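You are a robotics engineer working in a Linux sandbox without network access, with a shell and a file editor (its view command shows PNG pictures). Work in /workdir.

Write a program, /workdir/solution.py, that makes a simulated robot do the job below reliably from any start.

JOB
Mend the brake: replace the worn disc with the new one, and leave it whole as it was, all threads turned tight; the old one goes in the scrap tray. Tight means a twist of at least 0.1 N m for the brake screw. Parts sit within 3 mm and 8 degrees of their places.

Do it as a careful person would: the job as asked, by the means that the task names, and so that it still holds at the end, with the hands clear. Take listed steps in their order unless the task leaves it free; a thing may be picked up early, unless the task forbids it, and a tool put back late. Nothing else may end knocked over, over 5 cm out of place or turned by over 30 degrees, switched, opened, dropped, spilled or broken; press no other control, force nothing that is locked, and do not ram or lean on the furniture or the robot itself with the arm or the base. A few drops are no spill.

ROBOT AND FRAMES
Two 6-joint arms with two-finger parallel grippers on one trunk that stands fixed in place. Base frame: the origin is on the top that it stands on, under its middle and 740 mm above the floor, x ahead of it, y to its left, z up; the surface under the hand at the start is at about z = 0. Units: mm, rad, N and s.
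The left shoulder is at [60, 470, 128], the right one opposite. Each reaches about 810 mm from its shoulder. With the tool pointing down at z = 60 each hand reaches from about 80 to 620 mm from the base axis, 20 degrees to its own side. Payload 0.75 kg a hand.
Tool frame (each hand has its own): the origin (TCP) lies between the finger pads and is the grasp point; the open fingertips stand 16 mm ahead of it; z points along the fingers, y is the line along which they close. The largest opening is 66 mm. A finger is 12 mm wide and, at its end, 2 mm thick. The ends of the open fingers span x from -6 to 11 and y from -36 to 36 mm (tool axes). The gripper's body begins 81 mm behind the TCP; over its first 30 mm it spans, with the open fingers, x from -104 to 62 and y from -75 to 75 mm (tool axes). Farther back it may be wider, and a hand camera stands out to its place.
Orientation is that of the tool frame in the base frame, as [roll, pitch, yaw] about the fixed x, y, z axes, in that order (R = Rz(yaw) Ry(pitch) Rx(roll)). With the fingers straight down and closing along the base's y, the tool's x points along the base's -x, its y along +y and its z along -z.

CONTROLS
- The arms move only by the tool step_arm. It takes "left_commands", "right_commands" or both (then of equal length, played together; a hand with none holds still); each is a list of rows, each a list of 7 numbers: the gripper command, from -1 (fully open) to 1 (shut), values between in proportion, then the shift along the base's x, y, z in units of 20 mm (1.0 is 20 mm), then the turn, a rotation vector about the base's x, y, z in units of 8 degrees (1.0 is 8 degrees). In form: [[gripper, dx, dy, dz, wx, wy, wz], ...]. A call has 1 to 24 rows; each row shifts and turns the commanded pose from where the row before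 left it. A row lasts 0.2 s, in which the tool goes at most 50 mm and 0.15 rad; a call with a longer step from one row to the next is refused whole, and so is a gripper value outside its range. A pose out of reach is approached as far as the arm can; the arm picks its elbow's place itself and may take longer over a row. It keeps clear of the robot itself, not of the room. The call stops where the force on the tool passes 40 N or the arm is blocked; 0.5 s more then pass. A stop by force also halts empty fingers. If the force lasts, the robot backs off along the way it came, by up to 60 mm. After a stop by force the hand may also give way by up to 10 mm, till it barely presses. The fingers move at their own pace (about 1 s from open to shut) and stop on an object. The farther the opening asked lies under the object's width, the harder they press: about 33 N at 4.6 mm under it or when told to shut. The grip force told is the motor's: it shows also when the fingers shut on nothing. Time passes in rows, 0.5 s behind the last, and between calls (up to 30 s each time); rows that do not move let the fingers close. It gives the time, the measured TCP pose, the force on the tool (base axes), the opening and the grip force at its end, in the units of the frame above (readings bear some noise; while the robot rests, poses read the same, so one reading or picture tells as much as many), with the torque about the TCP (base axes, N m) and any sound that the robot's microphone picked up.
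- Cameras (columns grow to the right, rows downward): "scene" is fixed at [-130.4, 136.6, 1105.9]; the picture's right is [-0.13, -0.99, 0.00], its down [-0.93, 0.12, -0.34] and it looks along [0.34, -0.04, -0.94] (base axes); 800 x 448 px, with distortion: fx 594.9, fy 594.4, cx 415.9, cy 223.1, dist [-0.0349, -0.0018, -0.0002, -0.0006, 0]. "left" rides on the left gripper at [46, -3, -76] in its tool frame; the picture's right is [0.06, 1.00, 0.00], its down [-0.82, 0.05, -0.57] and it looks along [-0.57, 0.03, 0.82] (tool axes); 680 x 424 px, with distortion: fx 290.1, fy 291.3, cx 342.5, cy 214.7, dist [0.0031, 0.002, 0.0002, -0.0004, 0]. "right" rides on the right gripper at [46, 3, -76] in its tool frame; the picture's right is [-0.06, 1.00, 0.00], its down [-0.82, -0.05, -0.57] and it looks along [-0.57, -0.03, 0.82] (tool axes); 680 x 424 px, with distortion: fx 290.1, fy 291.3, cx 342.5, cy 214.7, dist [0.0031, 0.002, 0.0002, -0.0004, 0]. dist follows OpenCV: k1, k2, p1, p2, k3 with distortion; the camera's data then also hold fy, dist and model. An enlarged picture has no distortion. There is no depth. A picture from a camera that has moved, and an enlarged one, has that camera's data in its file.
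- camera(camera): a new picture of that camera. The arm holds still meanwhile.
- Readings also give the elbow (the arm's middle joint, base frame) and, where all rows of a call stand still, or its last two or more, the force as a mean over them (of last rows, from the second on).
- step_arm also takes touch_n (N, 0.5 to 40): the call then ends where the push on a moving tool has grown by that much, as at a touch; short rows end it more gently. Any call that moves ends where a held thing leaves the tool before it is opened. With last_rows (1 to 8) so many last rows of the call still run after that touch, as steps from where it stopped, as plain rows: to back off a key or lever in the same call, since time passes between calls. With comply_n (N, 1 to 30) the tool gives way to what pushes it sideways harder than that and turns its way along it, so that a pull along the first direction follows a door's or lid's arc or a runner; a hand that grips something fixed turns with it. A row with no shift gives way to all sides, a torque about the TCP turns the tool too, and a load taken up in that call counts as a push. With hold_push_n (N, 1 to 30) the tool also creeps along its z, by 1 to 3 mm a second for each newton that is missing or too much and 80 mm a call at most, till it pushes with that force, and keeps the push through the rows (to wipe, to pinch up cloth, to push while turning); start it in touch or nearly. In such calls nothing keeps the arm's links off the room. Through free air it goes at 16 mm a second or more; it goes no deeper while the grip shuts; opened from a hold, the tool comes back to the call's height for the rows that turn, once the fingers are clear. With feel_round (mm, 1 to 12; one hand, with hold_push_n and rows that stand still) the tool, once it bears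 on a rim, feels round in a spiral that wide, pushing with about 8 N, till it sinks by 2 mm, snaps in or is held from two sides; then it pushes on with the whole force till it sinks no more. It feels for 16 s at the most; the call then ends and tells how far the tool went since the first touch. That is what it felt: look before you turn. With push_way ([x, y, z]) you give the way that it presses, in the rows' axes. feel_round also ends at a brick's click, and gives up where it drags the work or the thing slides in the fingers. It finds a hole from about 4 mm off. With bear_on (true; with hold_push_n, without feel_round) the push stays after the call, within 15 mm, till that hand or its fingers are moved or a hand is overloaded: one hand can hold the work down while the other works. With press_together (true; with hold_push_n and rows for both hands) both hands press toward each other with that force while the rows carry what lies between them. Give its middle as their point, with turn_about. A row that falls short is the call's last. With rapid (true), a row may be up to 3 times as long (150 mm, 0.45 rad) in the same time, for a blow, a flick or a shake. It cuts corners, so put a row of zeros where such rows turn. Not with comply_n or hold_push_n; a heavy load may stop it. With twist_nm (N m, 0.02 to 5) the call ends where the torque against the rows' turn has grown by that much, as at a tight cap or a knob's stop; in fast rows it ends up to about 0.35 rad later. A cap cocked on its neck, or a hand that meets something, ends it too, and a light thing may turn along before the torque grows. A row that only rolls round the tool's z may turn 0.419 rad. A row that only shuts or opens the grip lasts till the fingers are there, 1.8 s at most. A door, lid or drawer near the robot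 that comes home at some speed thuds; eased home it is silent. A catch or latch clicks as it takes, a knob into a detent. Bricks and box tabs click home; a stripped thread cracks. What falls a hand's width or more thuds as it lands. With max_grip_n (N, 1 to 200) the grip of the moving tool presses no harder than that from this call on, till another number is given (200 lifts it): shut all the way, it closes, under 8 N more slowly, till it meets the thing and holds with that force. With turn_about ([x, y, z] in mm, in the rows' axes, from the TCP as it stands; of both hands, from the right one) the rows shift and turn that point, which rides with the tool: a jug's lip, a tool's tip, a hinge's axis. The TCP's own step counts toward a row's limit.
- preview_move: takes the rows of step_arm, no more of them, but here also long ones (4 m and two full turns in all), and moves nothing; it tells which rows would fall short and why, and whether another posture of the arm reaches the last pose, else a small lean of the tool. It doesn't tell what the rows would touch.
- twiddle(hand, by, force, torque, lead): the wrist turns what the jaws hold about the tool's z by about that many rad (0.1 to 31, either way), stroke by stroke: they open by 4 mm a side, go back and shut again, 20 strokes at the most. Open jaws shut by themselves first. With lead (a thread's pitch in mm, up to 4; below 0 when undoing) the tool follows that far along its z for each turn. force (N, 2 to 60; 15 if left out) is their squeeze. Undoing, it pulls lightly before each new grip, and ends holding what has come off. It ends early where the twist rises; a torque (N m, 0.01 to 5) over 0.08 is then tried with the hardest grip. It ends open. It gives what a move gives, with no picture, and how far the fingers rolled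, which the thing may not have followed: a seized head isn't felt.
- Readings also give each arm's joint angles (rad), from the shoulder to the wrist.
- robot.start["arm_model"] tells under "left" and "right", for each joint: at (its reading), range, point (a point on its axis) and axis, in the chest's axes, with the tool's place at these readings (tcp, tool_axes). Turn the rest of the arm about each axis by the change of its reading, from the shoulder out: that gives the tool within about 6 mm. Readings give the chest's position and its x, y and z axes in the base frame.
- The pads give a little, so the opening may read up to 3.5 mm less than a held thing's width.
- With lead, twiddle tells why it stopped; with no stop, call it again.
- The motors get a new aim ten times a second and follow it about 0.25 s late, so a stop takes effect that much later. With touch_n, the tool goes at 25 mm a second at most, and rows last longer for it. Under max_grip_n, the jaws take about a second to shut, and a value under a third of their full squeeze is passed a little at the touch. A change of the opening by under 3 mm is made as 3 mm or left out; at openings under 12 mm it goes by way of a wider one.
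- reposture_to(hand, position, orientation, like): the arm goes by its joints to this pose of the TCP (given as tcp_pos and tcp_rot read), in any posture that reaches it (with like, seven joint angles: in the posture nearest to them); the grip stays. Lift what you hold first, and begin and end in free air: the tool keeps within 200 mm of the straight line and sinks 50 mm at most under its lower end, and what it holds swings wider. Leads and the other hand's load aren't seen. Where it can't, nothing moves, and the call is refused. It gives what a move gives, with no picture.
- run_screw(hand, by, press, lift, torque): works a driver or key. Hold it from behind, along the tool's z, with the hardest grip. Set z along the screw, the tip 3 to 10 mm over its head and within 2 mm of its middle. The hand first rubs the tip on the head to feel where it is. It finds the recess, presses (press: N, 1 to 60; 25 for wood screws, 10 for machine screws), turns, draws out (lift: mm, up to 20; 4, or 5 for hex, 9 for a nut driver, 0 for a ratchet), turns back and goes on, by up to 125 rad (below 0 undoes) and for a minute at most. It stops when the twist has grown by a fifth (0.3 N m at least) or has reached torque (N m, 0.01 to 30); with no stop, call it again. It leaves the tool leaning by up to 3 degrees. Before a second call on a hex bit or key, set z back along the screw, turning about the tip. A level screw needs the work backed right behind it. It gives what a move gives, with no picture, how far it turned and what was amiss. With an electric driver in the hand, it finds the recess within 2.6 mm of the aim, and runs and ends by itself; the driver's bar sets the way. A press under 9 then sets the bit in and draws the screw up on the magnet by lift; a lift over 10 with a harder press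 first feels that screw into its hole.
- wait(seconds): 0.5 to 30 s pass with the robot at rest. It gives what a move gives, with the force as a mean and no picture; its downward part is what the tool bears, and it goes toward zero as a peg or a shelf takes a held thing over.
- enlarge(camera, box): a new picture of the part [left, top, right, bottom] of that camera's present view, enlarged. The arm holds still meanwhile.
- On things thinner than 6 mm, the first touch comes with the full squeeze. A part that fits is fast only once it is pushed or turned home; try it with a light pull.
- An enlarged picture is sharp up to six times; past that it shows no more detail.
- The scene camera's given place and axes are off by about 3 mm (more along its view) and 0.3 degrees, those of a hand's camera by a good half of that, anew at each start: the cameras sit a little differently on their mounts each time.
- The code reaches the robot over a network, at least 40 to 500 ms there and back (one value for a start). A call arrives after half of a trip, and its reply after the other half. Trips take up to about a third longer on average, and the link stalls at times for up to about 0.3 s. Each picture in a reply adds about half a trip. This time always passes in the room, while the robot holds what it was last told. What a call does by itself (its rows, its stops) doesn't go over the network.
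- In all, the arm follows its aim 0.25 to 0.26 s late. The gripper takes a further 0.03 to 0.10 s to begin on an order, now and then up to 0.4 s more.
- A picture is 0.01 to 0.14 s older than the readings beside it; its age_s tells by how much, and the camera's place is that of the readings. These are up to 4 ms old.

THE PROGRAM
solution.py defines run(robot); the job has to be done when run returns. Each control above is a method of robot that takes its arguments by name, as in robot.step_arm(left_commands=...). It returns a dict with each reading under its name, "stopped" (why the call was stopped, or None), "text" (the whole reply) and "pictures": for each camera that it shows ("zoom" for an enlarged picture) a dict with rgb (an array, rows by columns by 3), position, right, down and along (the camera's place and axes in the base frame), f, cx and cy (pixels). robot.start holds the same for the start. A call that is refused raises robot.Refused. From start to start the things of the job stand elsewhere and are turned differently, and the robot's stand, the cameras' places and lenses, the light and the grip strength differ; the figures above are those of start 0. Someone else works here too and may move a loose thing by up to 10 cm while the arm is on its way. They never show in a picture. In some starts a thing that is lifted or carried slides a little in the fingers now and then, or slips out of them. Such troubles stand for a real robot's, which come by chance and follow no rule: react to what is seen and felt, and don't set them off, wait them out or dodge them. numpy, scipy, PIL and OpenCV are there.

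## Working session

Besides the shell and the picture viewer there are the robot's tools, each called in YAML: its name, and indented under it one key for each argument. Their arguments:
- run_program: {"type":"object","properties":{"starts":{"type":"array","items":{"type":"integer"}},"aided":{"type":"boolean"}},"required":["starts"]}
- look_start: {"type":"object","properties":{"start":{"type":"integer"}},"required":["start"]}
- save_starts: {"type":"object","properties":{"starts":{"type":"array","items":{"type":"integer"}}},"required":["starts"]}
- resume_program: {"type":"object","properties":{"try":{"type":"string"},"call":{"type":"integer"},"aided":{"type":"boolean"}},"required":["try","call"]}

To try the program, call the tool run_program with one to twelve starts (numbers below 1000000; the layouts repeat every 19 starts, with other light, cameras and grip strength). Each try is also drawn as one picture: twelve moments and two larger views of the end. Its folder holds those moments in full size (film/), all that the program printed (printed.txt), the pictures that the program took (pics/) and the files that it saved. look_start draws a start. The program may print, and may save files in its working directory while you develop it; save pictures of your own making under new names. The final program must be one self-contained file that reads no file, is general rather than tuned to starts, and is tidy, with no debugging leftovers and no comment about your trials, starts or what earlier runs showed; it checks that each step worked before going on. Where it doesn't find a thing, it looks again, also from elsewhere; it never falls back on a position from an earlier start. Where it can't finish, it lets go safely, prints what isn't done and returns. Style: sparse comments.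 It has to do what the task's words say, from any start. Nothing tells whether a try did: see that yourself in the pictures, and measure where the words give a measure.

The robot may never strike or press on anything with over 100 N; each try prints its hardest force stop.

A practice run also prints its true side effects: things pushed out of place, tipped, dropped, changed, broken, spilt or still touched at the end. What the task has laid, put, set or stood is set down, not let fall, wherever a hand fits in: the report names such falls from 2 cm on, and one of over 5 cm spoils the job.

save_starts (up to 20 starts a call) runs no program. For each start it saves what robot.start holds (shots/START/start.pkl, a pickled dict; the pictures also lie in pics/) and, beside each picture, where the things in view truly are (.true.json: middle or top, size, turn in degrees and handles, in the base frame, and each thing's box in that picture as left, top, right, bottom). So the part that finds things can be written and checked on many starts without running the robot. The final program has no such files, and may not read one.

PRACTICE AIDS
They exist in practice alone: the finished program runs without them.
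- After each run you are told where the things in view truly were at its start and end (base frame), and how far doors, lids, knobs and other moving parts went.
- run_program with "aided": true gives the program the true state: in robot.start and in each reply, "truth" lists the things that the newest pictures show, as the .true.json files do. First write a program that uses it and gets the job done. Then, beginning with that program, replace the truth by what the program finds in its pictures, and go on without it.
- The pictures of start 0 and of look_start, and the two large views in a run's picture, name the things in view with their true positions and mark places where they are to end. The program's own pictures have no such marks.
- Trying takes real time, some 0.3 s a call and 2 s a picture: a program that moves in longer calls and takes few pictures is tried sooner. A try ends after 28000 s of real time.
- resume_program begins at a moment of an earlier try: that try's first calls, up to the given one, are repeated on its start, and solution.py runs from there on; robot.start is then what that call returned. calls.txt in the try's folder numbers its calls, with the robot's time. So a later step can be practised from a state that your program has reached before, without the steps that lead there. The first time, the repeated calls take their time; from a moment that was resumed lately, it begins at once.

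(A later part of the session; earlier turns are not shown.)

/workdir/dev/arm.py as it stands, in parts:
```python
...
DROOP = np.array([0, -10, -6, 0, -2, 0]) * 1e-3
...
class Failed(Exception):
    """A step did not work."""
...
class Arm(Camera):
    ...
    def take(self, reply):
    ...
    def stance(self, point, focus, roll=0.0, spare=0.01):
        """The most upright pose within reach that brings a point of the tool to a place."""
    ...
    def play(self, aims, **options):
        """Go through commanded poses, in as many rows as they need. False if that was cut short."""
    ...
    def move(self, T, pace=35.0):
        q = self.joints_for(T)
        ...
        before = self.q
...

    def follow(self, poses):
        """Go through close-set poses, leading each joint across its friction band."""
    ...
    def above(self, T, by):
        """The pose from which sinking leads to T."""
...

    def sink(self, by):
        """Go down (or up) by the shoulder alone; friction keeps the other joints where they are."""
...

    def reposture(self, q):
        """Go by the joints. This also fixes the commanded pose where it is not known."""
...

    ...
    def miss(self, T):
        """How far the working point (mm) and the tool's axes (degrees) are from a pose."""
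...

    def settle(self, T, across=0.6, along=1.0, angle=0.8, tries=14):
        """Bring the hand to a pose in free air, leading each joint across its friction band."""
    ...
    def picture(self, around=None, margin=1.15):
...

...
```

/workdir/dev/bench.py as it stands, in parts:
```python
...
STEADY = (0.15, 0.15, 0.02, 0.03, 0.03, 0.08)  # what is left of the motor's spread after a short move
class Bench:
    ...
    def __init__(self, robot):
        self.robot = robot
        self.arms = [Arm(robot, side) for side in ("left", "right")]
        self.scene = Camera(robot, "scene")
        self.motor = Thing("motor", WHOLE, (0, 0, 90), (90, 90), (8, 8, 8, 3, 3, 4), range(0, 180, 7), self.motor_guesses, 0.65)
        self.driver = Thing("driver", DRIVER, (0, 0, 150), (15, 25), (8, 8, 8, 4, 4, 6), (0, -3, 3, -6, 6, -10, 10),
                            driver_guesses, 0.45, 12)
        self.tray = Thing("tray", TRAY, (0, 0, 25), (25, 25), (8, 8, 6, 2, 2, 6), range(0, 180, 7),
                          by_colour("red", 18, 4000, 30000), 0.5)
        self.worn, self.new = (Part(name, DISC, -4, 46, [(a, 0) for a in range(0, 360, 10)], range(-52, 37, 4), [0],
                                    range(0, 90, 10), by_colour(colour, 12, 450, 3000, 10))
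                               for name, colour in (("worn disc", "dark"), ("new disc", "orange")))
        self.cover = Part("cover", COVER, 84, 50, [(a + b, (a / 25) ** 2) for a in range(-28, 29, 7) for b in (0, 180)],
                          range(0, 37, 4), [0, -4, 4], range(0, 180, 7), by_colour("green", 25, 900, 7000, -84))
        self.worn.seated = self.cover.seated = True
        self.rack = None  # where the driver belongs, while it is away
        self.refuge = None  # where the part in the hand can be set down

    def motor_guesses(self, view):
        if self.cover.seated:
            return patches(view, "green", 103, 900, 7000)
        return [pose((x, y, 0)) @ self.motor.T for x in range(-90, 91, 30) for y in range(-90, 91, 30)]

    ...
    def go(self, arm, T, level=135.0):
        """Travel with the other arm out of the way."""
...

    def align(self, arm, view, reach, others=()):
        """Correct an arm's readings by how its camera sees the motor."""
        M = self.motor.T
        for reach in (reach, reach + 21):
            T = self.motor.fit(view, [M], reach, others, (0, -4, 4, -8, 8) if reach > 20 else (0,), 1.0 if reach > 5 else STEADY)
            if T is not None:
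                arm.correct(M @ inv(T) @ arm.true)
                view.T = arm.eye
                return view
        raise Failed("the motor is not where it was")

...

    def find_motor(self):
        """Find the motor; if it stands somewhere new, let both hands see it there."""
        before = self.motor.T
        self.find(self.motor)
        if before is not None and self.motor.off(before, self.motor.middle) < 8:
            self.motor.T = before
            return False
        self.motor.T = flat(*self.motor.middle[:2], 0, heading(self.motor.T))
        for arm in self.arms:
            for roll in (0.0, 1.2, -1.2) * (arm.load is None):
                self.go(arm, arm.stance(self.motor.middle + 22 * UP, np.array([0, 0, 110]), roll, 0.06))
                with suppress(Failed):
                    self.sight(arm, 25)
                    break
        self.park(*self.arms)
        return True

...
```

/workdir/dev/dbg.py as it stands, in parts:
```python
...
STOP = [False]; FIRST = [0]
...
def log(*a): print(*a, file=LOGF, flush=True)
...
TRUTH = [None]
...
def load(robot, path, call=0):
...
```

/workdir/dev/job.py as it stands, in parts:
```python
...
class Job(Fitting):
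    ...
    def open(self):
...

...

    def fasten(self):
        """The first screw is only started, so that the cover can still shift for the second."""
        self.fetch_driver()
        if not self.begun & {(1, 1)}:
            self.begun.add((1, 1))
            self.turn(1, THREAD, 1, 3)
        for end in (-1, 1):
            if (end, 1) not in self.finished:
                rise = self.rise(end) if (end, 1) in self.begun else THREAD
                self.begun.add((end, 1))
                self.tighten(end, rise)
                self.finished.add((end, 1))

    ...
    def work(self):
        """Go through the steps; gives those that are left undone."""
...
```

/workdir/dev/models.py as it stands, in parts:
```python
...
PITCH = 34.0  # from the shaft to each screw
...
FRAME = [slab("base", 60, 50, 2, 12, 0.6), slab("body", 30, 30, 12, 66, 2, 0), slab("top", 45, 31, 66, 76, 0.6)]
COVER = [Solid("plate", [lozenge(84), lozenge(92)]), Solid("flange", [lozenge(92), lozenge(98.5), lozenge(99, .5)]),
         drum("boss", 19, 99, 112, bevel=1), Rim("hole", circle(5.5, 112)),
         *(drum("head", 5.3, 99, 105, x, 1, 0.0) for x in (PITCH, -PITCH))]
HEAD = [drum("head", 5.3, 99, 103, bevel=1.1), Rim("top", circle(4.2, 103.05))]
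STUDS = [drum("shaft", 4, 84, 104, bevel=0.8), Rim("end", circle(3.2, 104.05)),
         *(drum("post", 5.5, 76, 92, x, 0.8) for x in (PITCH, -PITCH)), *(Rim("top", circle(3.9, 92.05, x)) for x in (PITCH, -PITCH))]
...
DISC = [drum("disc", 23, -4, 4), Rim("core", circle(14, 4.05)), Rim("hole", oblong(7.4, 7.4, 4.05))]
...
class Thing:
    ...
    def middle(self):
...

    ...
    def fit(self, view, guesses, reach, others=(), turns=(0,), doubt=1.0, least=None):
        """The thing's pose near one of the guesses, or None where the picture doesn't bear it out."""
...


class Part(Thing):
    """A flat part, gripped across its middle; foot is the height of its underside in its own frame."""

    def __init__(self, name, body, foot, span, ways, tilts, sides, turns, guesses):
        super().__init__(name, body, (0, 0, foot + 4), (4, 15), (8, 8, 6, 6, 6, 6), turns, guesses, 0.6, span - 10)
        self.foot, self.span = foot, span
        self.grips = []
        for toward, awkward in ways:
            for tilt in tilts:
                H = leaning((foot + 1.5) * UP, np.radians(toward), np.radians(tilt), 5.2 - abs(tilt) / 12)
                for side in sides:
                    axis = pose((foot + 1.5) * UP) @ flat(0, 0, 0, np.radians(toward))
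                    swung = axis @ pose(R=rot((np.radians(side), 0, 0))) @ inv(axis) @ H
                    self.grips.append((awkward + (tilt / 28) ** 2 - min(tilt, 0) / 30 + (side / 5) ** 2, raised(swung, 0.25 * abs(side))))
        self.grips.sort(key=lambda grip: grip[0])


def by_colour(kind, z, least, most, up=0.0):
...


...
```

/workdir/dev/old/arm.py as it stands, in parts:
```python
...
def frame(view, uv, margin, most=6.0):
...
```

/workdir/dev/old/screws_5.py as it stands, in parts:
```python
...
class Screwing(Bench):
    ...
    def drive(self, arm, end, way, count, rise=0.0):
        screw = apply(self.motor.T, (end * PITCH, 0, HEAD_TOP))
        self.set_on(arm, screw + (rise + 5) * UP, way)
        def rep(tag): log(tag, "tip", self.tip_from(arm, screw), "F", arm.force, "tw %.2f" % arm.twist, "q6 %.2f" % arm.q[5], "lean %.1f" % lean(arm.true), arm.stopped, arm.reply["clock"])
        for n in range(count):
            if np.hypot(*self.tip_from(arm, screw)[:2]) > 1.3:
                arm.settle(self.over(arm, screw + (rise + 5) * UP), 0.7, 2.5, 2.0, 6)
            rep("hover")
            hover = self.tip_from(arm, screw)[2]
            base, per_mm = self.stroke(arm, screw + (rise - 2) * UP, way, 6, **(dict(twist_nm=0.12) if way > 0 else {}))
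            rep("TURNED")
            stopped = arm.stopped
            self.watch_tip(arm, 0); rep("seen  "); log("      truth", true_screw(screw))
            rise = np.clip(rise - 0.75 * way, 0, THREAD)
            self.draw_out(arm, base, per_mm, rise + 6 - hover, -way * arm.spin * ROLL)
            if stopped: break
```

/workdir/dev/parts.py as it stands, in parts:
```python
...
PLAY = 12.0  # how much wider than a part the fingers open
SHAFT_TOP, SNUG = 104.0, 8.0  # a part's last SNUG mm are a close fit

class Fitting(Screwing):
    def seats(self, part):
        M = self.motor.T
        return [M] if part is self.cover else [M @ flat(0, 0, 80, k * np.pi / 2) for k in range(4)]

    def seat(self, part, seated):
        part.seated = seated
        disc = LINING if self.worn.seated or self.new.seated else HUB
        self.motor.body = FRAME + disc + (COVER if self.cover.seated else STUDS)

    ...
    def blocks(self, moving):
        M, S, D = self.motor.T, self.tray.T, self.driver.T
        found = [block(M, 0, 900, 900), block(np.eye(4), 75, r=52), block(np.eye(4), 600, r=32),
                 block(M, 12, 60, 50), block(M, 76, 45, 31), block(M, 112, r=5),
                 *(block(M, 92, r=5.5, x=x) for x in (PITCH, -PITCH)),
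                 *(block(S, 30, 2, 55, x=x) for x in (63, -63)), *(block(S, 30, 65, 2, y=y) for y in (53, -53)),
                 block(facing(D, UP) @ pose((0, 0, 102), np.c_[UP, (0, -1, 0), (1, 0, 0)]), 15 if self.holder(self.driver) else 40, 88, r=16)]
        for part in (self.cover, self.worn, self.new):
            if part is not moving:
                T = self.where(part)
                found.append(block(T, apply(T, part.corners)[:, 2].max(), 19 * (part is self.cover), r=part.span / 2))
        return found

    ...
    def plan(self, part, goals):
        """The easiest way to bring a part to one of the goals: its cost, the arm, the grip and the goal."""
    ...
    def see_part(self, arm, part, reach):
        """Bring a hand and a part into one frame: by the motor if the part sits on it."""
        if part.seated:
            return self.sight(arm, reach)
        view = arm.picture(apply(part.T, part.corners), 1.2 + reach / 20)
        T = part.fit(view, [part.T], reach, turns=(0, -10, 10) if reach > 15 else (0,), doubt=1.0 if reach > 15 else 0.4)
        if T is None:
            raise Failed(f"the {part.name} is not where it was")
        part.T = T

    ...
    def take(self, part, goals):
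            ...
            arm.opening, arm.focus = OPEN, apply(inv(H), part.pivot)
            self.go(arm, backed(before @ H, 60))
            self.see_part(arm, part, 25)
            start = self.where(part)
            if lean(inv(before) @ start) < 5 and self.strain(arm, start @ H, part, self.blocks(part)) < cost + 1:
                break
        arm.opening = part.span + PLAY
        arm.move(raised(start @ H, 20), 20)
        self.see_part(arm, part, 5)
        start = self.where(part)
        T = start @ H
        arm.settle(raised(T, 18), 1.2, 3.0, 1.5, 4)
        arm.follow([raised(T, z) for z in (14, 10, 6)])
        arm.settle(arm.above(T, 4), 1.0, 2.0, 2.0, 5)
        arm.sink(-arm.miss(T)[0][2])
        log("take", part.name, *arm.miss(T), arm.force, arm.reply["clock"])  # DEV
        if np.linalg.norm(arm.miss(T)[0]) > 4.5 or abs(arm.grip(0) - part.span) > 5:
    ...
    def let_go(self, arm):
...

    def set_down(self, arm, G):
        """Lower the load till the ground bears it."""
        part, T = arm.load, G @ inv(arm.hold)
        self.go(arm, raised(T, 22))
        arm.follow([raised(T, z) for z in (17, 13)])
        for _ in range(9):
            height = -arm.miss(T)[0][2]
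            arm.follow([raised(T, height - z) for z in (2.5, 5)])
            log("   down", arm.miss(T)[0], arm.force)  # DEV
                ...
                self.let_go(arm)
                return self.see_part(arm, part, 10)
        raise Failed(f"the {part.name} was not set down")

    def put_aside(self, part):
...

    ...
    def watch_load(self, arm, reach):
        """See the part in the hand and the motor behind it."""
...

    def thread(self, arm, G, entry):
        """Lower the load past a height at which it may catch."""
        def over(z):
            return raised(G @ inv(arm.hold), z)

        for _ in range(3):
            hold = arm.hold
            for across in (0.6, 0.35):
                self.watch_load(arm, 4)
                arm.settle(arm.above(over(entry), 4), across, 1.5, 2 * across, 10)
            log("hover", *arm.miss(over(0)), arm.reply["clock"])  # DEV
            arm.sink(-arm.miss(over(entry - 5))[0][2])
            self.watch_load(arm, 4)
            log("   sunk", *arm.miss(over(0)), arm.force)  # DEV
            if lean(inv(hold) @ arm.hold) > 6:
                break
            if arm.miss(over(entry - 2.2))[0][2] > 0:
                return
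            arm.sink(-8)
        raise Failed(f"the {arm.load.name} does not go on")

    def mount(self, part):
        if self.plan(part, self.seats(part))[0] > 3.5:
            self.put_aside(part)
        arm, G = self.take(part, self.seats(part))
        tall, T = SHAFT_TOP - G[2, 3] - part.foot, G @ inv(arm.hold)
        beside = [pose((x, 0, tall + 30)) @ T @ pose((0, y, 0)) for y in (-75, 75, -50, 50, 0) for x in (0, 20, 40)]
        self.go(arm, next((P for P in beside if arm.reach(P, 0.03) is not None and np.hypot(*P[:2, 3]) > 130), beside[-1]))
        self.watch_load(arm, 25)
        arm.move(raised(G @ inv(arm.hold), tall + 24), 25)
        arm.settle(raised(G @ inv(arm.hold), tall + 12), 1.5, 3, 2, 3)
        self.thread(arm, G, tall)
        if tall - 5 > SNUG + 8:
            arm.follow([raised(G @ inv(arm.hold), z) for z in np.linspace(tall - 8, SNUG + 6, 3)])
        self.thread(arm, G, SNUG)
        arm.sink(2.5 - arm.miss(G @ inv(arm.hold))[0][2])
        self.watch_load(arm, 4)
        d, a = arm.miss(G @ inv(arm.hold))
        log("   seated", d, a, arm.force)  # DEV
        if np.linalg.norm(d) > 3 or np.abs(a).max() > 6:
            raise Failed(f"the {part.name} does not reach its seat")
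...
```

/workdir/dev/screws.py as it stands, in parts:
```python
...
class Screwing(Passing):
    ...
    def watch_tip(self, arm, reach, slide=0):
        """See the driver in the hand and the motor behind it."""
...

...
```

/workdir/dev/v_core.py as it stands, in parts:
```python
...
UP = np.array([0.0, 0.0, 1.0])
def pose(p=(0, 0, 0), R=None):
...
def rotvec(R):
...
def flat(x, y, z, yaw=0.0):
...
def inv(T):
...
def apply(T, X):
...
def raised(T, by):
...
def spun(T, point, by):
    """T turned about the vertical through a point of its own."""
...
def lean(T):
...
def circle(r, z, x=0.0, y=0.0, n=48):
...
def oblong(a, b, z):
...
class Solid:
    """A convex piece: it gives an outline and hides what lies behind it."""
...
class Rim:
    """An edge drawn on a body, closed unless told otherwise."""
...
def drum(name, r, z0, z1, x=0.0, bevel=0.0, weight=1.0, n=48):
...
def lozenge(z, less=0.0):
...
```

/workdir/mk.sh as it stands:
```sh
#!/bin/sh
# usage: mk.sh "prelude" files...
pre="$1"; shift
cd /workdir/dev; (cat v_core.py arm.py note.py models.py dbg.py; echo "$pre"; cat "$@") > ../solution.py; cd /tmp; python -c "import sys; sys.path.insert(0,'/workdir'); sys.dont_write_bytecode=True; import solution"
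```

```bash
cd /workdir/dev; cat screws.py
```

```text
# ---------------------------------------------------------------- the driver

ACROSS, ALONG = 119.0, 114.5  # where the two grips lie on the handle


def crosswise(depth, back=0.0, side=0.0):
    """A hand across the driver's waist, its fingertips depth past the axis, in the driver's frame."""
    R = rot((0, -back, 0)) @ np.c_[UP, (0, 1, 0), (-1, 0, 0)]
    return flat(0, 0, 0, side) @ pose((-depth, 0, ACROSS) - R @ (PAD, 0, TIP), R)


def room_beside(side):
    """The opening and depth with which the lower finger of a leaning hand clears the board and its rails."""
    sin, cos = np.sin(abs(side)), np.cos(side)
    opening = 35 - 5 * sin
    outer = opening / 2 + 1.65
    board = (14.5 - outer * sin) / cos
    rail = 11 * cos - 20.5 * sin + (20.5 * cos + 11 * sin - outer) / 0.45
    return opening, min(10.0, board, rail)


def lengthwise(turn):
    """A hand that holds the driver from behind, its fingertips against the collar."""
    return flat(0, 0, 0, turn) @ pose((-PAD, 0, ALONG + TIP), np.diag([1.0, -1.0, -1.0]))


def from_behind(arm):
    return arm.hold[2, 2] < -0.7


def askew(arm):
    """Whether a driver held from behind has worked its way toward the pads' edge, or tilted."""
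    return abs(apply(arm.hold, ALONG * UP)[0] - PAD) > 6 or lean(arm.hold) > 9


def swayed(D, widest):
    return [spun(D, (0, 0, 150), turn) for turn in np.radians(sorted(range(-widest, widest + 1, 3), key=abs))]


class Passing(Bench):
    """One hand picks the driver up across its waist; the other takes it over from behind, to turn it."""

    def see_driver(self, arm, D, reach=0, slide=0, holder=None, views=None):
        """The driver's pose near D. Its bands look alike from behind, so fits start all along it."""
        views, pivot, fits = views or [arm.picture()], self.driver.pivot, []
        fingers = [Solid("finger", [apply(inv(holder.hold), f.points)], 0) for f in finger_bulk(holder.width)] if holder else []
        for reach, widest, rolls in ((reach, 9 * (reach > 15), [0]), (reach + 8, 9, [0, -22, 22, 45]), (reach + 20, 18, [0, 45])):
            near = locate(views[0], DRIVER + fingers, swayed(D, widest), self.driver.spread, (), reach, pivot)[0] if reach else D
            fits += [fit_pose(views, DRIVER, rolled(backed(near, z), roll), (3, 3, 4, 2, 2, 6), [(near, fingers)], (12, 6, 3, 2), pivot)
                     for z in np.arange(-slide, slide + 1, 3) for roll in np.radians(rolls)]
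            T, share, count = best_fit(fits)
            if share > 0.8:
                break
        log("  driver %.2f %d" % (share, count), len(fits), apply(inv(arm.true) @ T, [(0, 0, 0), (0, 0, ALONG)]).ravel(), "roll %.0f" % np.degrees(heading(inv(D) @ T)), "w", arm.width, arm.reply["clock"])  # DEV
        if share < 0.55 or count < 20:
            raise Failed("the driver is not where it should be")
        if holder:
            holder.hold = rolled(holder.hold, heading(inv(D) @ T))
        return T

    def check_hold(self, arm, slide=0, views=None):
        """See how the driver sits in the hand. From behind, the opening tells best how far it stands out."""
        views = views or [arm.picture()]
        D = self.see_driver(arm, arm.true @ arm.hold, 0, slide, None, views)
        if from_behind(arm):
            out = (inv(arm.true) @ D)[2, 3] - ALONG - TIP
            D = backed(D, np.clip(out, -0.5, 1 + 1.2 * max(0, arm.width - 22.4)) - out)
            D = fit_pose(views, DRIVER, D, (3, 3, 0.03, 2, 2, 1), (), (10, 5, 3, 2), self.driver.pivot)[0]
            log("    held", apply(inv(arm.true) @ D, [(0, 0, 0), (0, 0, ALONG)]).ravel(), "roll %.0f" % np.degrees(wrap(heading(inv(arm.true) @ D), np.pi / 2)))  # DEV
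        arm.hold = inv(arm.true) @ D
        return D

    def grip_driver(self, arm, D, H, opening, holder=None):
        """Close a hand across the driver from 70 mm off, looking on the way."""
        up = D[:3, 0]
        D = holder.true @ holder.hold if holder else D
        for back, reach, within in ((30, 25, 2.0), (5, 8, 1.0), (0, None, 1.0)):
            D = D if reach is None else self.see_driver(arm, D, reach, 0, holder)
            T = facing(D, up) @ H
            arm.opening = opening
            if back:
                arm.move(backed(T, back + 2), 20)
            arm.settle(backed(T, back), within, 1.5 * within, 2.5, 6 if back else 3)
        log("  gripping", *arm.miss(T), arm.force)  # DEV
        if np.linalg.norm(arm.miss(T)[0]) > 5 or not 19 < arm.grip(0) < 31:
            raise Failed("the driver was missed")
        arm.load, arm.hold = self.driver, inv(arm.true) @ D
        return facing(D, up)

    def pick_driver(self):
        D = facing(self.driver.T, UP)
        choices = [(abs(side) + 1.5 * back + 4 * (0.07 - spare) + np.linalg.norm(arm.rest[:3, 3] - D[:3, 3]) / 1000
                    - bool(self.rack and self.rack[0] is arm), arm, back, side)
                   for arm in self.arms for back in np.radians([0, 15, 30]) for side in np.radians(np.arange(-54, 55, 2))
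                   for spare in (0.07, 0.02)
                   if all(arm.reach(backed(D @ crosswise(room_beside(side)[1], back, side), by), spare) is not None for by in (0, 70))]
        if not choices:
            raise Failed("the driver is out of reach")
        _, arm, back, side = min(choices, key=lambda c: c[0])
        opening, depth = room_beside(side)
        H = crosswise(depth, back, side)
        log("pick", arm.side, np.degrees([back, side]), opening, depth)  # DEV
        arm.opening, arm.focus = OPEN, FINGERTIPS
        self.go(arm, backed(D @ H, 70))
        D = self.grip_driver(arm, D, H, opening)
        self.rack = self.rack or (arm, D, back, side, arm.offset)
        arm.move(raised(arm.true, 40), 15)
        self.check_hold(arm)
        return arm

    def meeting(self, giver):
        """Where the driver is passed, with its x toward one arm and its handle toward the other; and that other's grip."""
        side = np.sign(giver.rest[1, 3])
        x, z = unit(np.array([[0, side, 1.0], [0, -side, 1.0]]))
        P = pose(np.array([235, 0, 260]) - 140 * z, np.c_[x, np.cross(z, x), z])
        return P, max((lengthwise(turn) for turn in (np.pi / 2, -np.pi / 2)), key=lambda K: (P @ K)[0, 0])

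    def pass_on(self, giver):
        taker = self.other(giver)
        P, K = self.meeting(giver)
        self.go(giver, P @ inv(facing(giver.hold, -UP)))
        D, toward, views = self.check_hold(giver), -giver.true[:3, 2], []
        taker.opening, taker.focus = 50, FINGERTIPS
        taker.travel(facing(D, toward) @ K @ pose((22, 0, -130)), 250)
        for back, reach, within in ((85, 25, 2.0), (30, 8, 1.2), (3, 0, 1.0), (0, 0, 0.7), (-1, 0, 0.7), (-2, 0, 0.7)):
            views = [taker.picture()] + views[:1] * (back < 30)
            D = self.see_driver(taker, D, reach, 9, giver, views)
            T = backed(facing(D, toward) @ K, back)
            if back > 0:
                taker.move(backed(T, 3), 20)
            taker.settle(T, within, 1.5 * within, 1.5 * within, 6)
            taker.opening = 42
            if back <= 0 and np.linalg.norm(taker.miss(T)[0]) < 3:
                log("  taking", *taker.miss(T), "roll %.0f" % np.degrees(wrap(heading(inv(taker.true) @ D), np.pi / 2)))  # DEV
                if 19 < taker.grip(0) < 26.5 - back:
                    break
                taker.grip(42)
        else:
            raise Failed("the driver was not taken over")
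        taker.load, taker.hold, giver.load = self.driver, inv(taker.true) @ D, None
        giver.grip(48)
        giver.move(backed(giver.true, 55), 20)
        giver.travel(giver.rest, 200)
        self.check_hold(taker, 6)
        return taker

    def pass_back(self, holder):
        arm = self.other(holder)
        _, _, back, side, _ = self.rack
        (P, K), H = self.meeting(arm), crosswise(room_beside(side)[1], back)
        holder.focus = FINGERTIPS
        self.go(holder, P @ K)
        D = facing(self.check_hold(holder), (holder.true @ inv(K))[:3, 0])
        arm.opening, arm.focus = 48, FINGERTIPS
        arm.travel(backed(D @ H, 70), 220)
        self.grip_driver(arm, D, H, 38, holder)
        holder.load = None
        holder.grip(44)
        holder.move(backed(holder.true, 115), 25)
        holder.travel(holder.rest, 250)
        self.check_hold(arm)
        return arm

    def fetch_driver(self):
        """Gives the arm that holds the driver ready for turning."""
        arm = self.holder(self.driver) or self.pick_driver()
        if from_behind(arm) and askew(arm):
            arm = self.pass_back(arm)
        return arm if from_behind(arm) else self.pass_on(arm)

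    def return_driver(self):
        if not self.rack:
            return
        arm = self.holder(self.driver) or self.pick_driver()
        arm = self.pass_back(arm) if from_behind(arm) else arm
        picker, D, back, side, offset = self.rack
        opening, depth = room_beside(side)
        T = D @ inv(facing(arm.hold, inv(crosswise(depth, back, side))[:3, 0]))
        arm.offset = offset if arm is picker else arm.offset
        self.go(arm, raised(T, 25))
        arm.settle(raised(T, 12), 1.5, 3, 1.5, 6)
        arm.follow([raised(T, z) for z in (8, 4, 0, -3)])
        log("  laid", *arm.miss(T), arm.force)  # DEV
        arm.load, self.driver.T = None, D
        arm.grip(opening)
        arm.move(backed(arm.true, 45), 15)
        self.driver.T = self.see_driver(arm, D, 10)
        if self.driver.off(D, self.driver.middle) > 25:
            raise Failed("the driver did not stay in its place")
        self.rack = None
        self.park(arm)


# ---------------------------------------------------------------- the screws

ROLL = 2.9  # the wrist's travel either way in a stroke
PRESS = 15.0
TIGHT = 0.14  # N m, with a margin over what the job asks
GAIN = 0.7  # how far a stroke moves a screw


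class Screwing(Passing):
    def head(self, end, rise=0.0):
        return apply(self.motor.T, (end * PITCH, 0, HEAD_TOP + np.clip(rise, 0, THREAD)))

    def watch_tip(self, arm, reach, slide=0):
        """See the driver in the hand and the motor behind it."""
        marks = np.vstack([apply(self.motor.T, oblong(55, 45, 76)), apply(arm.true @ arm.hold, (0, 0, 30))])
        close = arm.picture(marks, 1.1 + reach / 60)
        D = self.check_hold(arm, slide, [close, arm.picture()] if slide else [close])
        arm.focus = arm.hold[:3, 3]
        self.align(arm, close, reach, [(D, DRIVER)])

    def tip_from(self, arm, point):
        return apply(arm.true, arm.focus) - point

    def set_on(self, head, way):
        arm = self.fetch_driver()
        arm.focus = arm.hold[:3, 3]
        self.go(arm, arm.stance(head + 26 * UP, arm.focus, -way * ROLL), 122)
        self.watch_tip(arm, 25, 3)
        arm.move(arm.stance(head + 10 * UP, arm.focus, -way * ROLL))
        return arm

    def stroke(self, arm, head, way, gently=False):
        """Lower the bit by the shoulder alone, bring the wrist's axis over it, press, turn, draw out and turn back.

        Tells whether the bit stayed on the screw, and whether the screw held against the turn."""
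        height = np.clip(self.tip_from(arm, head)[2], 5.5, 8)
        arm.settle(arm.stance(head + height * UP, arm.focus, arm.spin * arm.q[5]), 0.9, 2.5, 2.0, 6)
        log("hover tip", self.tip_from(arm, head), "lean %.1f" % lean(arm.true), arm.reply["clock"], arm.bias * 1000)  # DEV
        J, free, height = arm.leverage[:3], arm.q + arm.bias, self.tip_from(arm, head)[2]
        lift, push = np.eye(6)[1] / J[2, 1], J.T @ arm.true[:3, 2] / STIFFNESS
        shift = np.r_[np.linalg.solve(J[:, :3], arm.true[:3, :2] @ arm.focus[:2]), 0, 0, 0]
        touch = free - np.sign(lift) * FRICTION_BAND - (height + 2.5) * lift + 3 * push
        arm.play([arm.command(q) for q in ((free + touch) / 2, touch, touch)])
        log("   touch", self.tip_from(arm, head), arm.force)  # DEV
        x, y, z = self.tip_from(arm, head)
        on, held, last = np.hypot(x, y) < 3 and -6.5 < z < 4.5, False, way * arm.spin * ROLL
        if on:
            firm = touch + np.where(lift, PRESS - np.clip(arm.force[2], 2, 20), PRESS - 5) * push
            firm += shift + FRICTION_BAND * np.clip(shift / 0.004, -1, 1) * (lift == 0)
            rolls = (np.linspace(arm.q[5], -0.1 * last, 22) if gently else
                     np.interp(np.arange(1, 18), (0, 7, 17), (arm.q[5], -0.37 * last, last)))
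            arm.play([arm.command(q) for q in [firm] * 2 + [np.r_[firm[:5], r] for r in rolls]], **{"twist_nm": TIGHT} if way > 0 else {})
            on = self.tip_from(arm, head)[2] > z - 5
            held = on and "torque" in (arm.stopped or "")
            log("TURNED tip", self.tip_from(arm, head), "F", arm.force, "tw %.2f" % arm.twist, "q6 %.2f" % arm.q[5], "w", arm.width, on, held, arm.reply["clock"])  # DEV
        clear = max(2.5, self.tip_from(arm, head)[2] + 5)
        up = np.r_[free[:5], arm.q[5] - 0.06 * np.sign(last)] + np.sign(lift) * FRICTION_BAND + (clear + 2 - height) * lift
        for _ in range(4):
            arm.play([arm.command(up)] * 2)
            if self.tip_from(arm, head)[2] > clear:
                break
            up += 3 * lift
        arm.play([arm.command(np.r_[up[:5], r]) for r in np.linspace(up[5], -last, 2 + int(abs(up[5] + last) / 0.41))[1:]])
        return on, held

    def turn(self, end, rise, way, count):
        """Give a screw so many good strokes; True as soon as it holds against two in a row."""
        arm, held, made = self.set_on(self.head(end, rise), way), False, 0
        for _ in range(count + 5):
            head = self.head(end, rise - way * GAIN * made)
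            self.watch_tip(arm, 4)
            log("      truth", true_screw(head))  # DEV
            if askew(arm):
                arm = self.set_on(head, way)
                self.watch_tip(arm, 4)
            on, again = self.stroke(arm, head, way, held)
            if held and again:
                return True
            held, made = again or held and not on, made + (on and not held and not again)
            if made >= count and not held:
                return False
        raise Failed("the bit does not stay on a screw")

    def rise(self, end):
        """How far a screw's head stands over its seat, seen from aside."""
        arm, M = self.holder(self.driver), self.motor.T
        away = unit((arm.points[0] - self.head(end)) * (1, 1, 0))
        arm.travel(arm.stance(self.head(end) + 28 * UP + 125 * away, arm.focus, np.sign(arm.spin * arm.q[5]) * np.pi / 2, 0.05), 122)
        view = self.align(arm, arm.picture(apply(M, oblong(50, 36, 90)), 1.45), 21, [(arm.true @ arm.hold, DRIVER)])
        T, share, count = best_fit(fit_pose([view], HEAD, M @ flat(end * PITCH, 0, z), (0.2, 0.2, 2, 0.3, 0.3, 0.1), [(M, COVER[:3])],
                                            (6, 3, 2), (0, 0, HEAD_TOP)) for z in np.arange(0, 4.6, 0.75))
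        log("RISE", apply(inv(M) @ T, (0, 0, 103)) - (end * PITCH, 0, 103), "%.2f" % share, count, true_screw(self.head(end)), arm.reply["clock"])  # DEV
        return T[2, 3]

    def undo(self, end, rise):
        for _ in range(6):
            self.turn(end, rise, -1, int(np.clip((THREAD + 0.9 - rise) / GAIN, 1, 5) + 0.5))
            if rise > 2.6:
                return
            rise = self.rise(end)
        raise Failed("a screw does not come undone")

    def tighten(self, end, rise):
        for _ in range(5):
            held = self.turn(end, rise, 1, int(rise / GAIN) + 3)
            rise = self.rise(end)
            if held and rise < 1.0:
                return
            if held:
                self.turn(end, rise, -1, 3)
        raise Failed("a screw does not get tight")
```

```bash
cd /workdir; P=runs/056_start9/pics; python dev/mont.py 3 $P/422_zoom.png $P/433_zoom.png $P/452_zoom.png $P/457_zoom.png $P/471_zoom.png $P/476_zoom.png $P/489_zoom.png $P/491_zoom.png $P/495_zoom.png; cat runs/056_start9/printed.txt | tail -40; cat dev/mont.py
```

```text
saved step6 at 368 t 624.9
   settle unsettled [-0.67  0.28  0.69] [ 0.56  0.1  -0.19] bias [ 15.86 -26.06 -16.94  13.75 -19.37  -1.28]
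   settle unsettled [-0.61 -0.8  -0.68] [ 0.33 -0.57  0.04] bias [ 14.9  -26.48 -15.67  13.11  -4.82   2.58]
putting the cover back: the cover does not go on
Traceback (most recent call last):
  File "solution.py", line 1731, in run
    print(job.work())
          ~~~~~~~~^^
  File "solution.py", line 1677, in work
    step()
    ~~~~^^
  File "solution.py", line 1612, in <lambda>
    ("putting the cover back", lambda: self.mount(self.cover), [self.cover]),
                                       ~~~~~~~~~~^^^^^^^^^^^^
  File "solution.py", line 1582, in mount
    self.thread(arm, G, SNUG)
    ~~~~~~~~~~~^^^^^^^^^^^^^^
  File "solution.py", line 1567, in thread
    raise Failed(f"the {arm.load.name} does not go on")
<run_path>.Failed: the cover does not go on
import sys,glob
from PIL import Image,ImageDraw
fs=[]
for a in sys.argv[2:]: fs+=sorted(glob.glob(a))
n=int(sys.argv[1]); w=1500//n if n>1 else 1200; 
ims=[Image.open(f).convert('RGB') for f in fs]
h=int(w*424/680)
im=Image.new('RGB',(w*n,h*((len(fs)+n-1)//n)))
for i,(f,x) in enumerate(zip(fs,ims)):
    s=min(w/x.width,h/x.height)
    x=x.resize((int(x.width*s),int(x.height*s)),Image.LANCZOS);ImageDraw.Draw(x).text((3,3),f.split('/')[-1],fill=(255,255,0))
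    im.paste(x,((i%n)*w,(i//n)*h))
im.save('/workdir/pics/v.png')
```

View /workdir/pics/v.png

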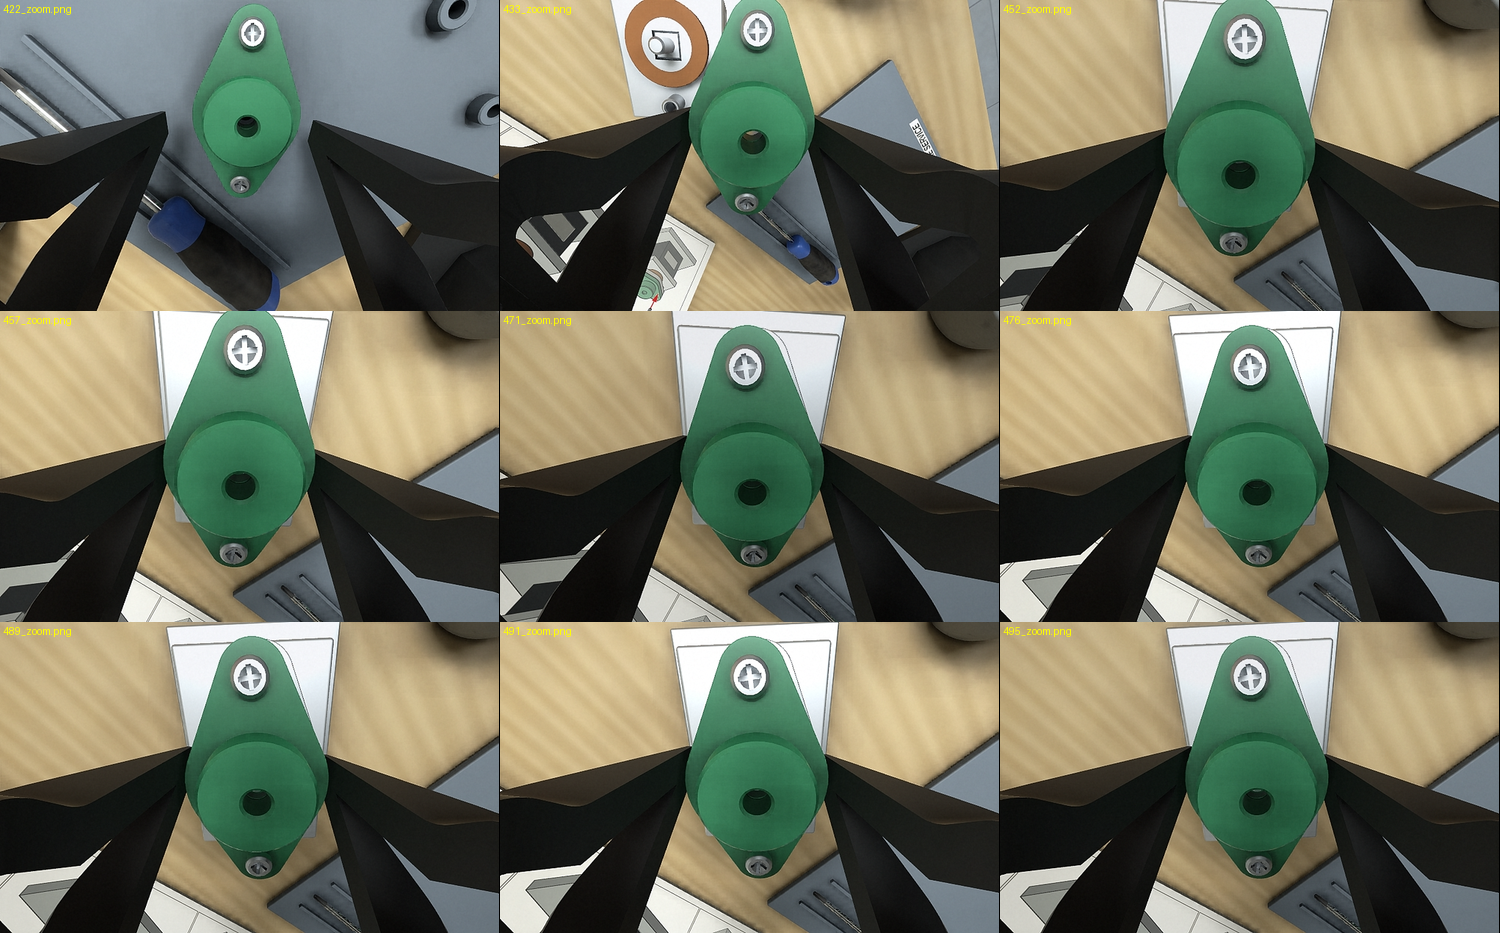

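```bash
cd /workdir/dev; mkdir -p old/c8; cp v_core.py arm.py models.py bench.py screws.py parts.py job.py old/c8/
python - <<'E'
import re
def sub(f, a, b, n=1):
    s = open(f).read(); assert s.count(a) >= 1, (f, a); open(f, "w").write(s.replace(a, b) if n == 0 else s.replace(a, b, n))
sub("bench.py", '''        M = self.motor.T
        for reach in (reach, reach + 21):
            T = self.motor.fit(view, [M], reach, others, (0, -4, 4, -8, 8) if reach > 20 else (0,), 1.0 if reach > 5 else STEADY)
''', '''        M = self.motor.T
        for reach, doubt, least in [(reach, 1, None), (45, 1, None)] if reach else [(0, STEADY, 0.8), (0, 0.35, None), (25, 1, None)]:
            T = self.motor.fit(view, [M], reach, others, (0, -4, 4, -8, 8) if reach else (0,), doubt, least)
''')
sub("bench.py", '''    def find_motor(self):''', '''    def overlook(self, arm, roll):
        self.go(arm, arm.stance(self.motor.middle + 22 * UP, np.array([-25, 0, 100]), roll, 0.05))

    def find_motor(self):''')
sub("bench.py", '''                self.go(arm, arm.stance(self.motor.middle + 22 * UP, np.array([0, 0, 110]), roll, 0.06))
''', '''                self.overlook(arm, roll)
''')
sub("bench.py", '''(Part(name, DISC, -4, 46, [(a, 0) for a in range(0, 360, 10)], range(-52, 37, 4), [0],''',
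 '''(Part(name, DISC, -4, -2.5, 46, 8, [(a, 0) for a in range(0, 360, 10)], range(-52, 37, 4), [0],''')
sub("bench.py", '''        self.cover = Part("cover", COVER, 84, 50, [(a + b, (a / 25) ** 2) for a in range(-28, 29, 7) for b in (0, 180)],
                          range(0, 37, 4), [0, -4, 4], range(0, 180, 7), by_colour("green", 25, 900, 7000, -84))
        self.worn.seated = self.cover.seated = True
''', '''        self.cover, self.housing = (
            Part(name, body, foot, level, span, snug, [(a + b, (a / wide) ** 2) for a in range(-wide, wide + 1, 7) for b in (0, 180)],
                 range(0, 37, 4), [0, -4, 4], range(0, 180, 7), by_colour("green", 25, 900, 7000, -foot))
            for name, body, foot, level, span, snug, wide in (("cover", COVER, 84, 85.5, 50, 8, 28), ("housing", HOUSING, 92, 102.5, 38, 3, 42)))
        self.worn.seated = self.cover.seated = self.housing.seated = True
''')
sub("bench.py", "        if self.cover.seated:\n", "        if self.cover.seated and self.housing.seated:\n")
sub("models.py", '''COVER = [Solid("plate", [lozenge(84), lozenge(92)]), Solid("flange", [lozenge(92), lozenge(98.5), lozenge(99, .5)]),
         drum("boss", 19, 99, 112, bevel=1), Rim("hole", circle(5.5, 112)),
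         *(drum("head", 5.3, 99, 105, x, 1, 0.0) for x in (PITCH, -PITCH))]
''', '''PLATE = [Solid("plate", [lozenge(84), lozenge(92)])]
HOUSING = [Solid("flange", [lozenge(92), lozenge(98.5), lozenge(99, .5)]), drum("boss", 19, 99, 112, bevel=1),
           Rim("hole", circle(5.5, 112)), *(drum("head", 5.3, 99, 105, x, 1, 0.0) for x in (PITCH, -PITCH))]
COVER = PLATE + HOUSING
''')
sub("models.py", '''    """A flat part, gripped across its middle; foot is the height of its underside in its own frame."""

    def __init__(self, name, body, foot, span, ways, tilts, sides, turns, guesses):''',
'''    """A flat part, gripped across its middle. In its own frame, its underside is at foot and the fingertips go to level.
    Its last snug mm onto the motor are a close fit."""

    def __init__(self, name, body, foot, level, span, snug, ways, tilts, sides, turns, guesses):''')
sub("models.py", "self.foot, self.span = foot, span", "self.foot, self.span, self.snug = foot, span, snug")
sub("models.py", "(foot + 1.5) * UP", "level * UP", 0)
sub("screws.py", "self.watch_tip(arm, 4)", "self.watch_tip(arm, 0)", 0)
sub("parts.py", "SHAFT_TOP, SNUG = 104.0, 8.0  # a part's last SNUG mm are a close fit", "SHAFT_TOP = 104.0")
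sub("parts.py", "return [M] if part is self.cover else [M @ flat(0, 0, 80, k * np.pi / 2) for k in range(4)]",
 "return [M @ flat(0, 0, 80, k * np.pi / 2) for k in range(4)] if part.body is DISC else [M]")
sub("parts.py", "(COVER if self.cover.seated else STUDS)", "(STUDS if not self.cover.seated else COVER if self.housing.seated else PLATE + STUDS)")
sub("parts.py", "            if part is not moving:\n", "            if part is not moving and (part, moving) != (self.cover, self.housing):\n")
sub("parts.py", '''        T = part.fit(view, [part.T], reach, turns=(0, -10, 10) if reach > 15 else (0,), doubt=1.0 if reach > 15 else 0.4)''',
 '''        T = part.fit(view, [part.T], reach + 5, turns=(0, -10, 10) if reach > 15 else (0,), doubt=1.0 if reach > 15 else 0.4)''')
sub("parts.py", "1.2 + reach / 20)", "1.45 + reach / 25)")
sub("parts.py", "self.see_part(arm, part, 5)", "self.see_part(arm, part, 0)")
sub("parts.py", "return self.see_part(arm, part, 10)", "return self.see_part(arm, part, 5)")
s = open("parts.py").read()
s = s[:s.index("    def thread(self")] + '''    def thread(self, arm, G, entry):
        """Lower the load past a height at which it may catch; where it does, turn it to and fro."""
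        def over(z):
            return raised(G @ inv(arm.hold), z)

        for _ in range(3):
            hold = arm.hold
            for across in (0.6, 0.35):
                self.watch_load(arm, 0)
                arm.settle(arm.above(over(entry), 4), across, 1.5, 2 * across, 8)
            log("hover", *arm.miss(over(0)), arm.reply["clock"], arm.bias * 1000)  # DEV
            arm.sink(-arm.miss(over(entry - 5))[0][2])
            for turn in np.radians([0, 3, 3, -3, -3, -3, -3, 3, 3]):
                if turn:
                    arm.play([spun(arm.aim, arm.focus, turn)] * 2)
                log("   sunk", *arm.miss(over(0)), arm.force)  # DEV
                if arm.miss(over(entry - 2.2))[0][2] > 0:
                    break
            self.watch_load(arm, 0)
            if lean(inv(hold) @ arm.hold) > 6:
                break
            if arm.miss(over(entry - 2.2))[0][2] > 0:
                return
            arm.sink(-8)
        raise Failed(f"the {arm.load.name} does not go on")

    def misfit(self, arm, part, G):
        """How far the rim of a part lies from where it should on the motor."""
        self.overlook(arm, arm.spin * arm.q[5])
        view = arm.picture(apply(self.motor.T, np.vstack([oblong(60, 50, 12), oblong(45, 31, 100)])), 1.25)
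        self.align(arm, view, 10, [(G, part.body)])
        for _ in range(2):
            T = part.fit(view, [G], 0, turns=(0, -4, 4), doubt=0.3)
            if T is None:
                return np.inf
            self.align(arm, view, 0, [(T, part.body)])
        log("   left", apply(inv(G) @ T, part.pivot) - part.pivot, np.degrees(rotvec(inv(G) @ T)), [(t["name"][:5], t["centre"], t["yaw"], t["tilt"]) for t in TRUTH[0].get("truth", []) if t["name"] in ("joint motor", "new disc", "pressure plate", "green magnet housing", "brake screw") and "centre" in t])  # DEV
        rim = part.pivot + np.outer((1, -1), (min(PITCH, part.corners[1, 0]), 0, 0))
        return np.linalg.norm((apply(T, rim) - apply(G, rim)) * (1, 1, 0.5), axis=1).max()

    def mount(self, part):
        """Put a part on the motor. Gives its misfit."""
        if self.plan(part, self.seats(part))[0] > 3.5 and not part.seated:
            self.put_aside(part)
        arm, G = self.take(part, self.seats(part))
        tall, T = SHAFT_TOP - G[2, 3] - part.foot, G @ inv(arm.hold)
        beside = [pose((x, 0, tall + 30)) @ T @ pose((35, y, 0)) for y in (-65, 65, -40, 40, 0) for x in (0, 20, 40, 60)]
        self.go(arm, next((P for P in beside if arm.reach(P, 0.03) is not None and np.hypot(*P[:2, 3]) > 130), raised(T, tall + 30)))
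        self.watch_load(arm, 25)
        arm.move(raised(G @ inv(arm.hold), tall + 24), 25)
        arm.settle(raised(G @ inv(arm.hold), tall + 12), 1.5, 3, 2, 3)
        self.thread(arm, G, tall)
        if tall - 5 > part.snug + 8:
            arm.follow([raised(G @ inv(arm.hold), z) for z in np.linspace(tall - 8, part.snug + 6, 3)])
        self.thread(arm, G, part.snug)
        arm.sink(2.5 - arm.miss(G @ inv(arm.hold))[0][2])
        d, a = arm.miss(G @ inv(arm.hold))
        log("   seated", d, a, arm.force)  # DEV
        if abs(d[2]) > 2.5:
            raise Failed(f"the {part.name} does not reach its seat")
        self.let_go(arm)
        misfit = self.misfit(arm, part, G)
        if misfit > 4.5:
            raise Failed(f"the {part.name} did not stay on its seat")
        self.seat(part, True)
        return misfit
'''
open("parts.py", "w").write(s)
sub("job.py", '''("putting the cover back", lambda: self.mount(self.cover), [self.cover]),''', '''("putting the cover back", self.close, [self.cover, self.housing]),''')
sub("job.py", '''    def fasten(self):''', '''    def close(self):
        """The housing lies loose on the plate, and is set right by itself if its screws are off the posts."""
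        misfit = np.inf if self.cover.seated else self.mount(self.cover)
        for _ in range(2):
            if misfit > 1.0:
                misfit = self.mount(self.housing)

    def fasten(self):''')
E
cat > x27.py <<'E'


def run(robot):
    job = load(robot, "053_start9/scrapped2", 316)
    job.seat(job.worn, False); job.seat(job.cover, False)
    for arm in job.arms:
        arm.reposture(arm.q + DROOP); arm.bias = DROOP.copy()
    FIRST[0] = 5; STOP[0] = True
    print(job.work())
E
cd ..; ./mk.sh "" bench.py screws.py parts.py job.py x27.py
```

```text
(no output)
```

```bash
cd /workdir/dev; python - <<'E'
def sub(f, a, b, n=1):
    s = open(f).read(); assert s.count(a) >= 1, (f, a); open(f, "w").write(s.replace(a, b) if n == 0 else s.replace(a, b, n))
sub("parts.py", "beside = [pose((x, 0, tall + 30)) @ T @ pose((35, y, 0)) for y in (-65, 65, -40, 40, 0) for x in (0, 20, 40, 60)]",
 "beside = [pose(T[:3, :2] @ (30, y) * (1, 1, 0) + (x, 0, tall + 30)) @ T for y in (-65, 65, -40, 40, 0) for x in (0, 20, 40, 60)]")
E
cd ..; ./mk.sh "" bench.py screws.py parts.py job.py x27.py
```

```text
(no output)
```

resume_program:
  try: "053_start9"
  call: 316
  aided: true

```text
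start 9: the program crashed; ended at 664 s after 81 calls; force stops 0; side effects: br plate is still touched; br magnet is still touched; picture: runs/057_start9/film.png
truly, at the start (base frame, mm): joint motor middle [171.0, -14.0, 52.0], turned -129.0 degrees; new disc middle [82.0, 196.0, 13.0], turned 149.0 degrees; pressure plate middle [171.0, -14.0, 88.0], turned -129.0 degrees; green magnet housing middle [171.0, -14.0, 102.0], turned -129.0 degrees; brake screw middle [192.0, 13.0, 96.0], turned -129.0 degrees; brake screw middle [149.0, -40.0, 96.0], turned -129.0 degrees; worn disc middle [171.0, -14.0, 80.0], turned -129.0 degrees; scrap tray top [132.0, -247.0, 4.0], turned -94.0 degrees; brake leaflet middle [446.0, -2.0, 133.0], turned -82.0 degrees; scrap tray middle [132.0, -247.0, 15.0], turned -94.0 degrees; cross screwdriver middle [224.0, 246.0, 24.0], turned -85.0 degrees; repair board middle [145.0, 239.0, 9.0], turned -85.0 degrees
truly, at the end (base frame, mm): joint motor middle [171.0, -14.0, 52.0], turned -129.0 degrees; new disc middle [171.0, -13.0, 80.0], turned -130.0 degrees; pressure plate middle [169.0, -18.0, 106.0], turned -132.0 degrees; green magnet housing middle [167.0, -22.0, 120.0], turned -135.0 degrees; brake screw middle [190.0, 1.0, 126.0], turned 125.0 degrees; brake screw middle [146.0, -43.0, 100.0], turned 150.0 degrees; worn disc middle [130.0, -241.0, 8.0], turned -94.0 degrees; scrap tray top [129.0, -242.0, 4.0], turned -93.0 degrees; scrap tray middle [129.0, -242.0, 15.0], turned -93.0 degrees; brake leaflet middle [446.0, -2.0, 133.0], turned -82.0 degrees; repair board middle [145.0, 239.0, 9.0], turned -85.0 degrees; cross screwdriver middle [225.0, 244.0, 24.0], turned -85.0 degrees
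saved step6 at 360 t 617.8
putting the cover back: the cover does not go on
Traceback (most recent call last):
  File "solution.py", line 1762, in run
    print(job.work())
          ~~~~~~~~^^
  File "solution.py", line 1708, in work
    step()
    ~~~~^^
  File "solution.py", line 1667, in close
    misfit = np.inf if self.cover.seated else self.mount(self.cover)
                                              ~~~~~~~~~~^^^^^^^^^^^^
  File "solution.py", line 1606, in mount
    self.thread(arm, G, tall)
    ~~~~~~~~~~~^^^^^^^^^^^^^^
  File "solution.py", line 1579, in thread
    raise Failed(f"the {arm.load.name} does not go on")
<run_path>.Failed: the cover does not go on
```

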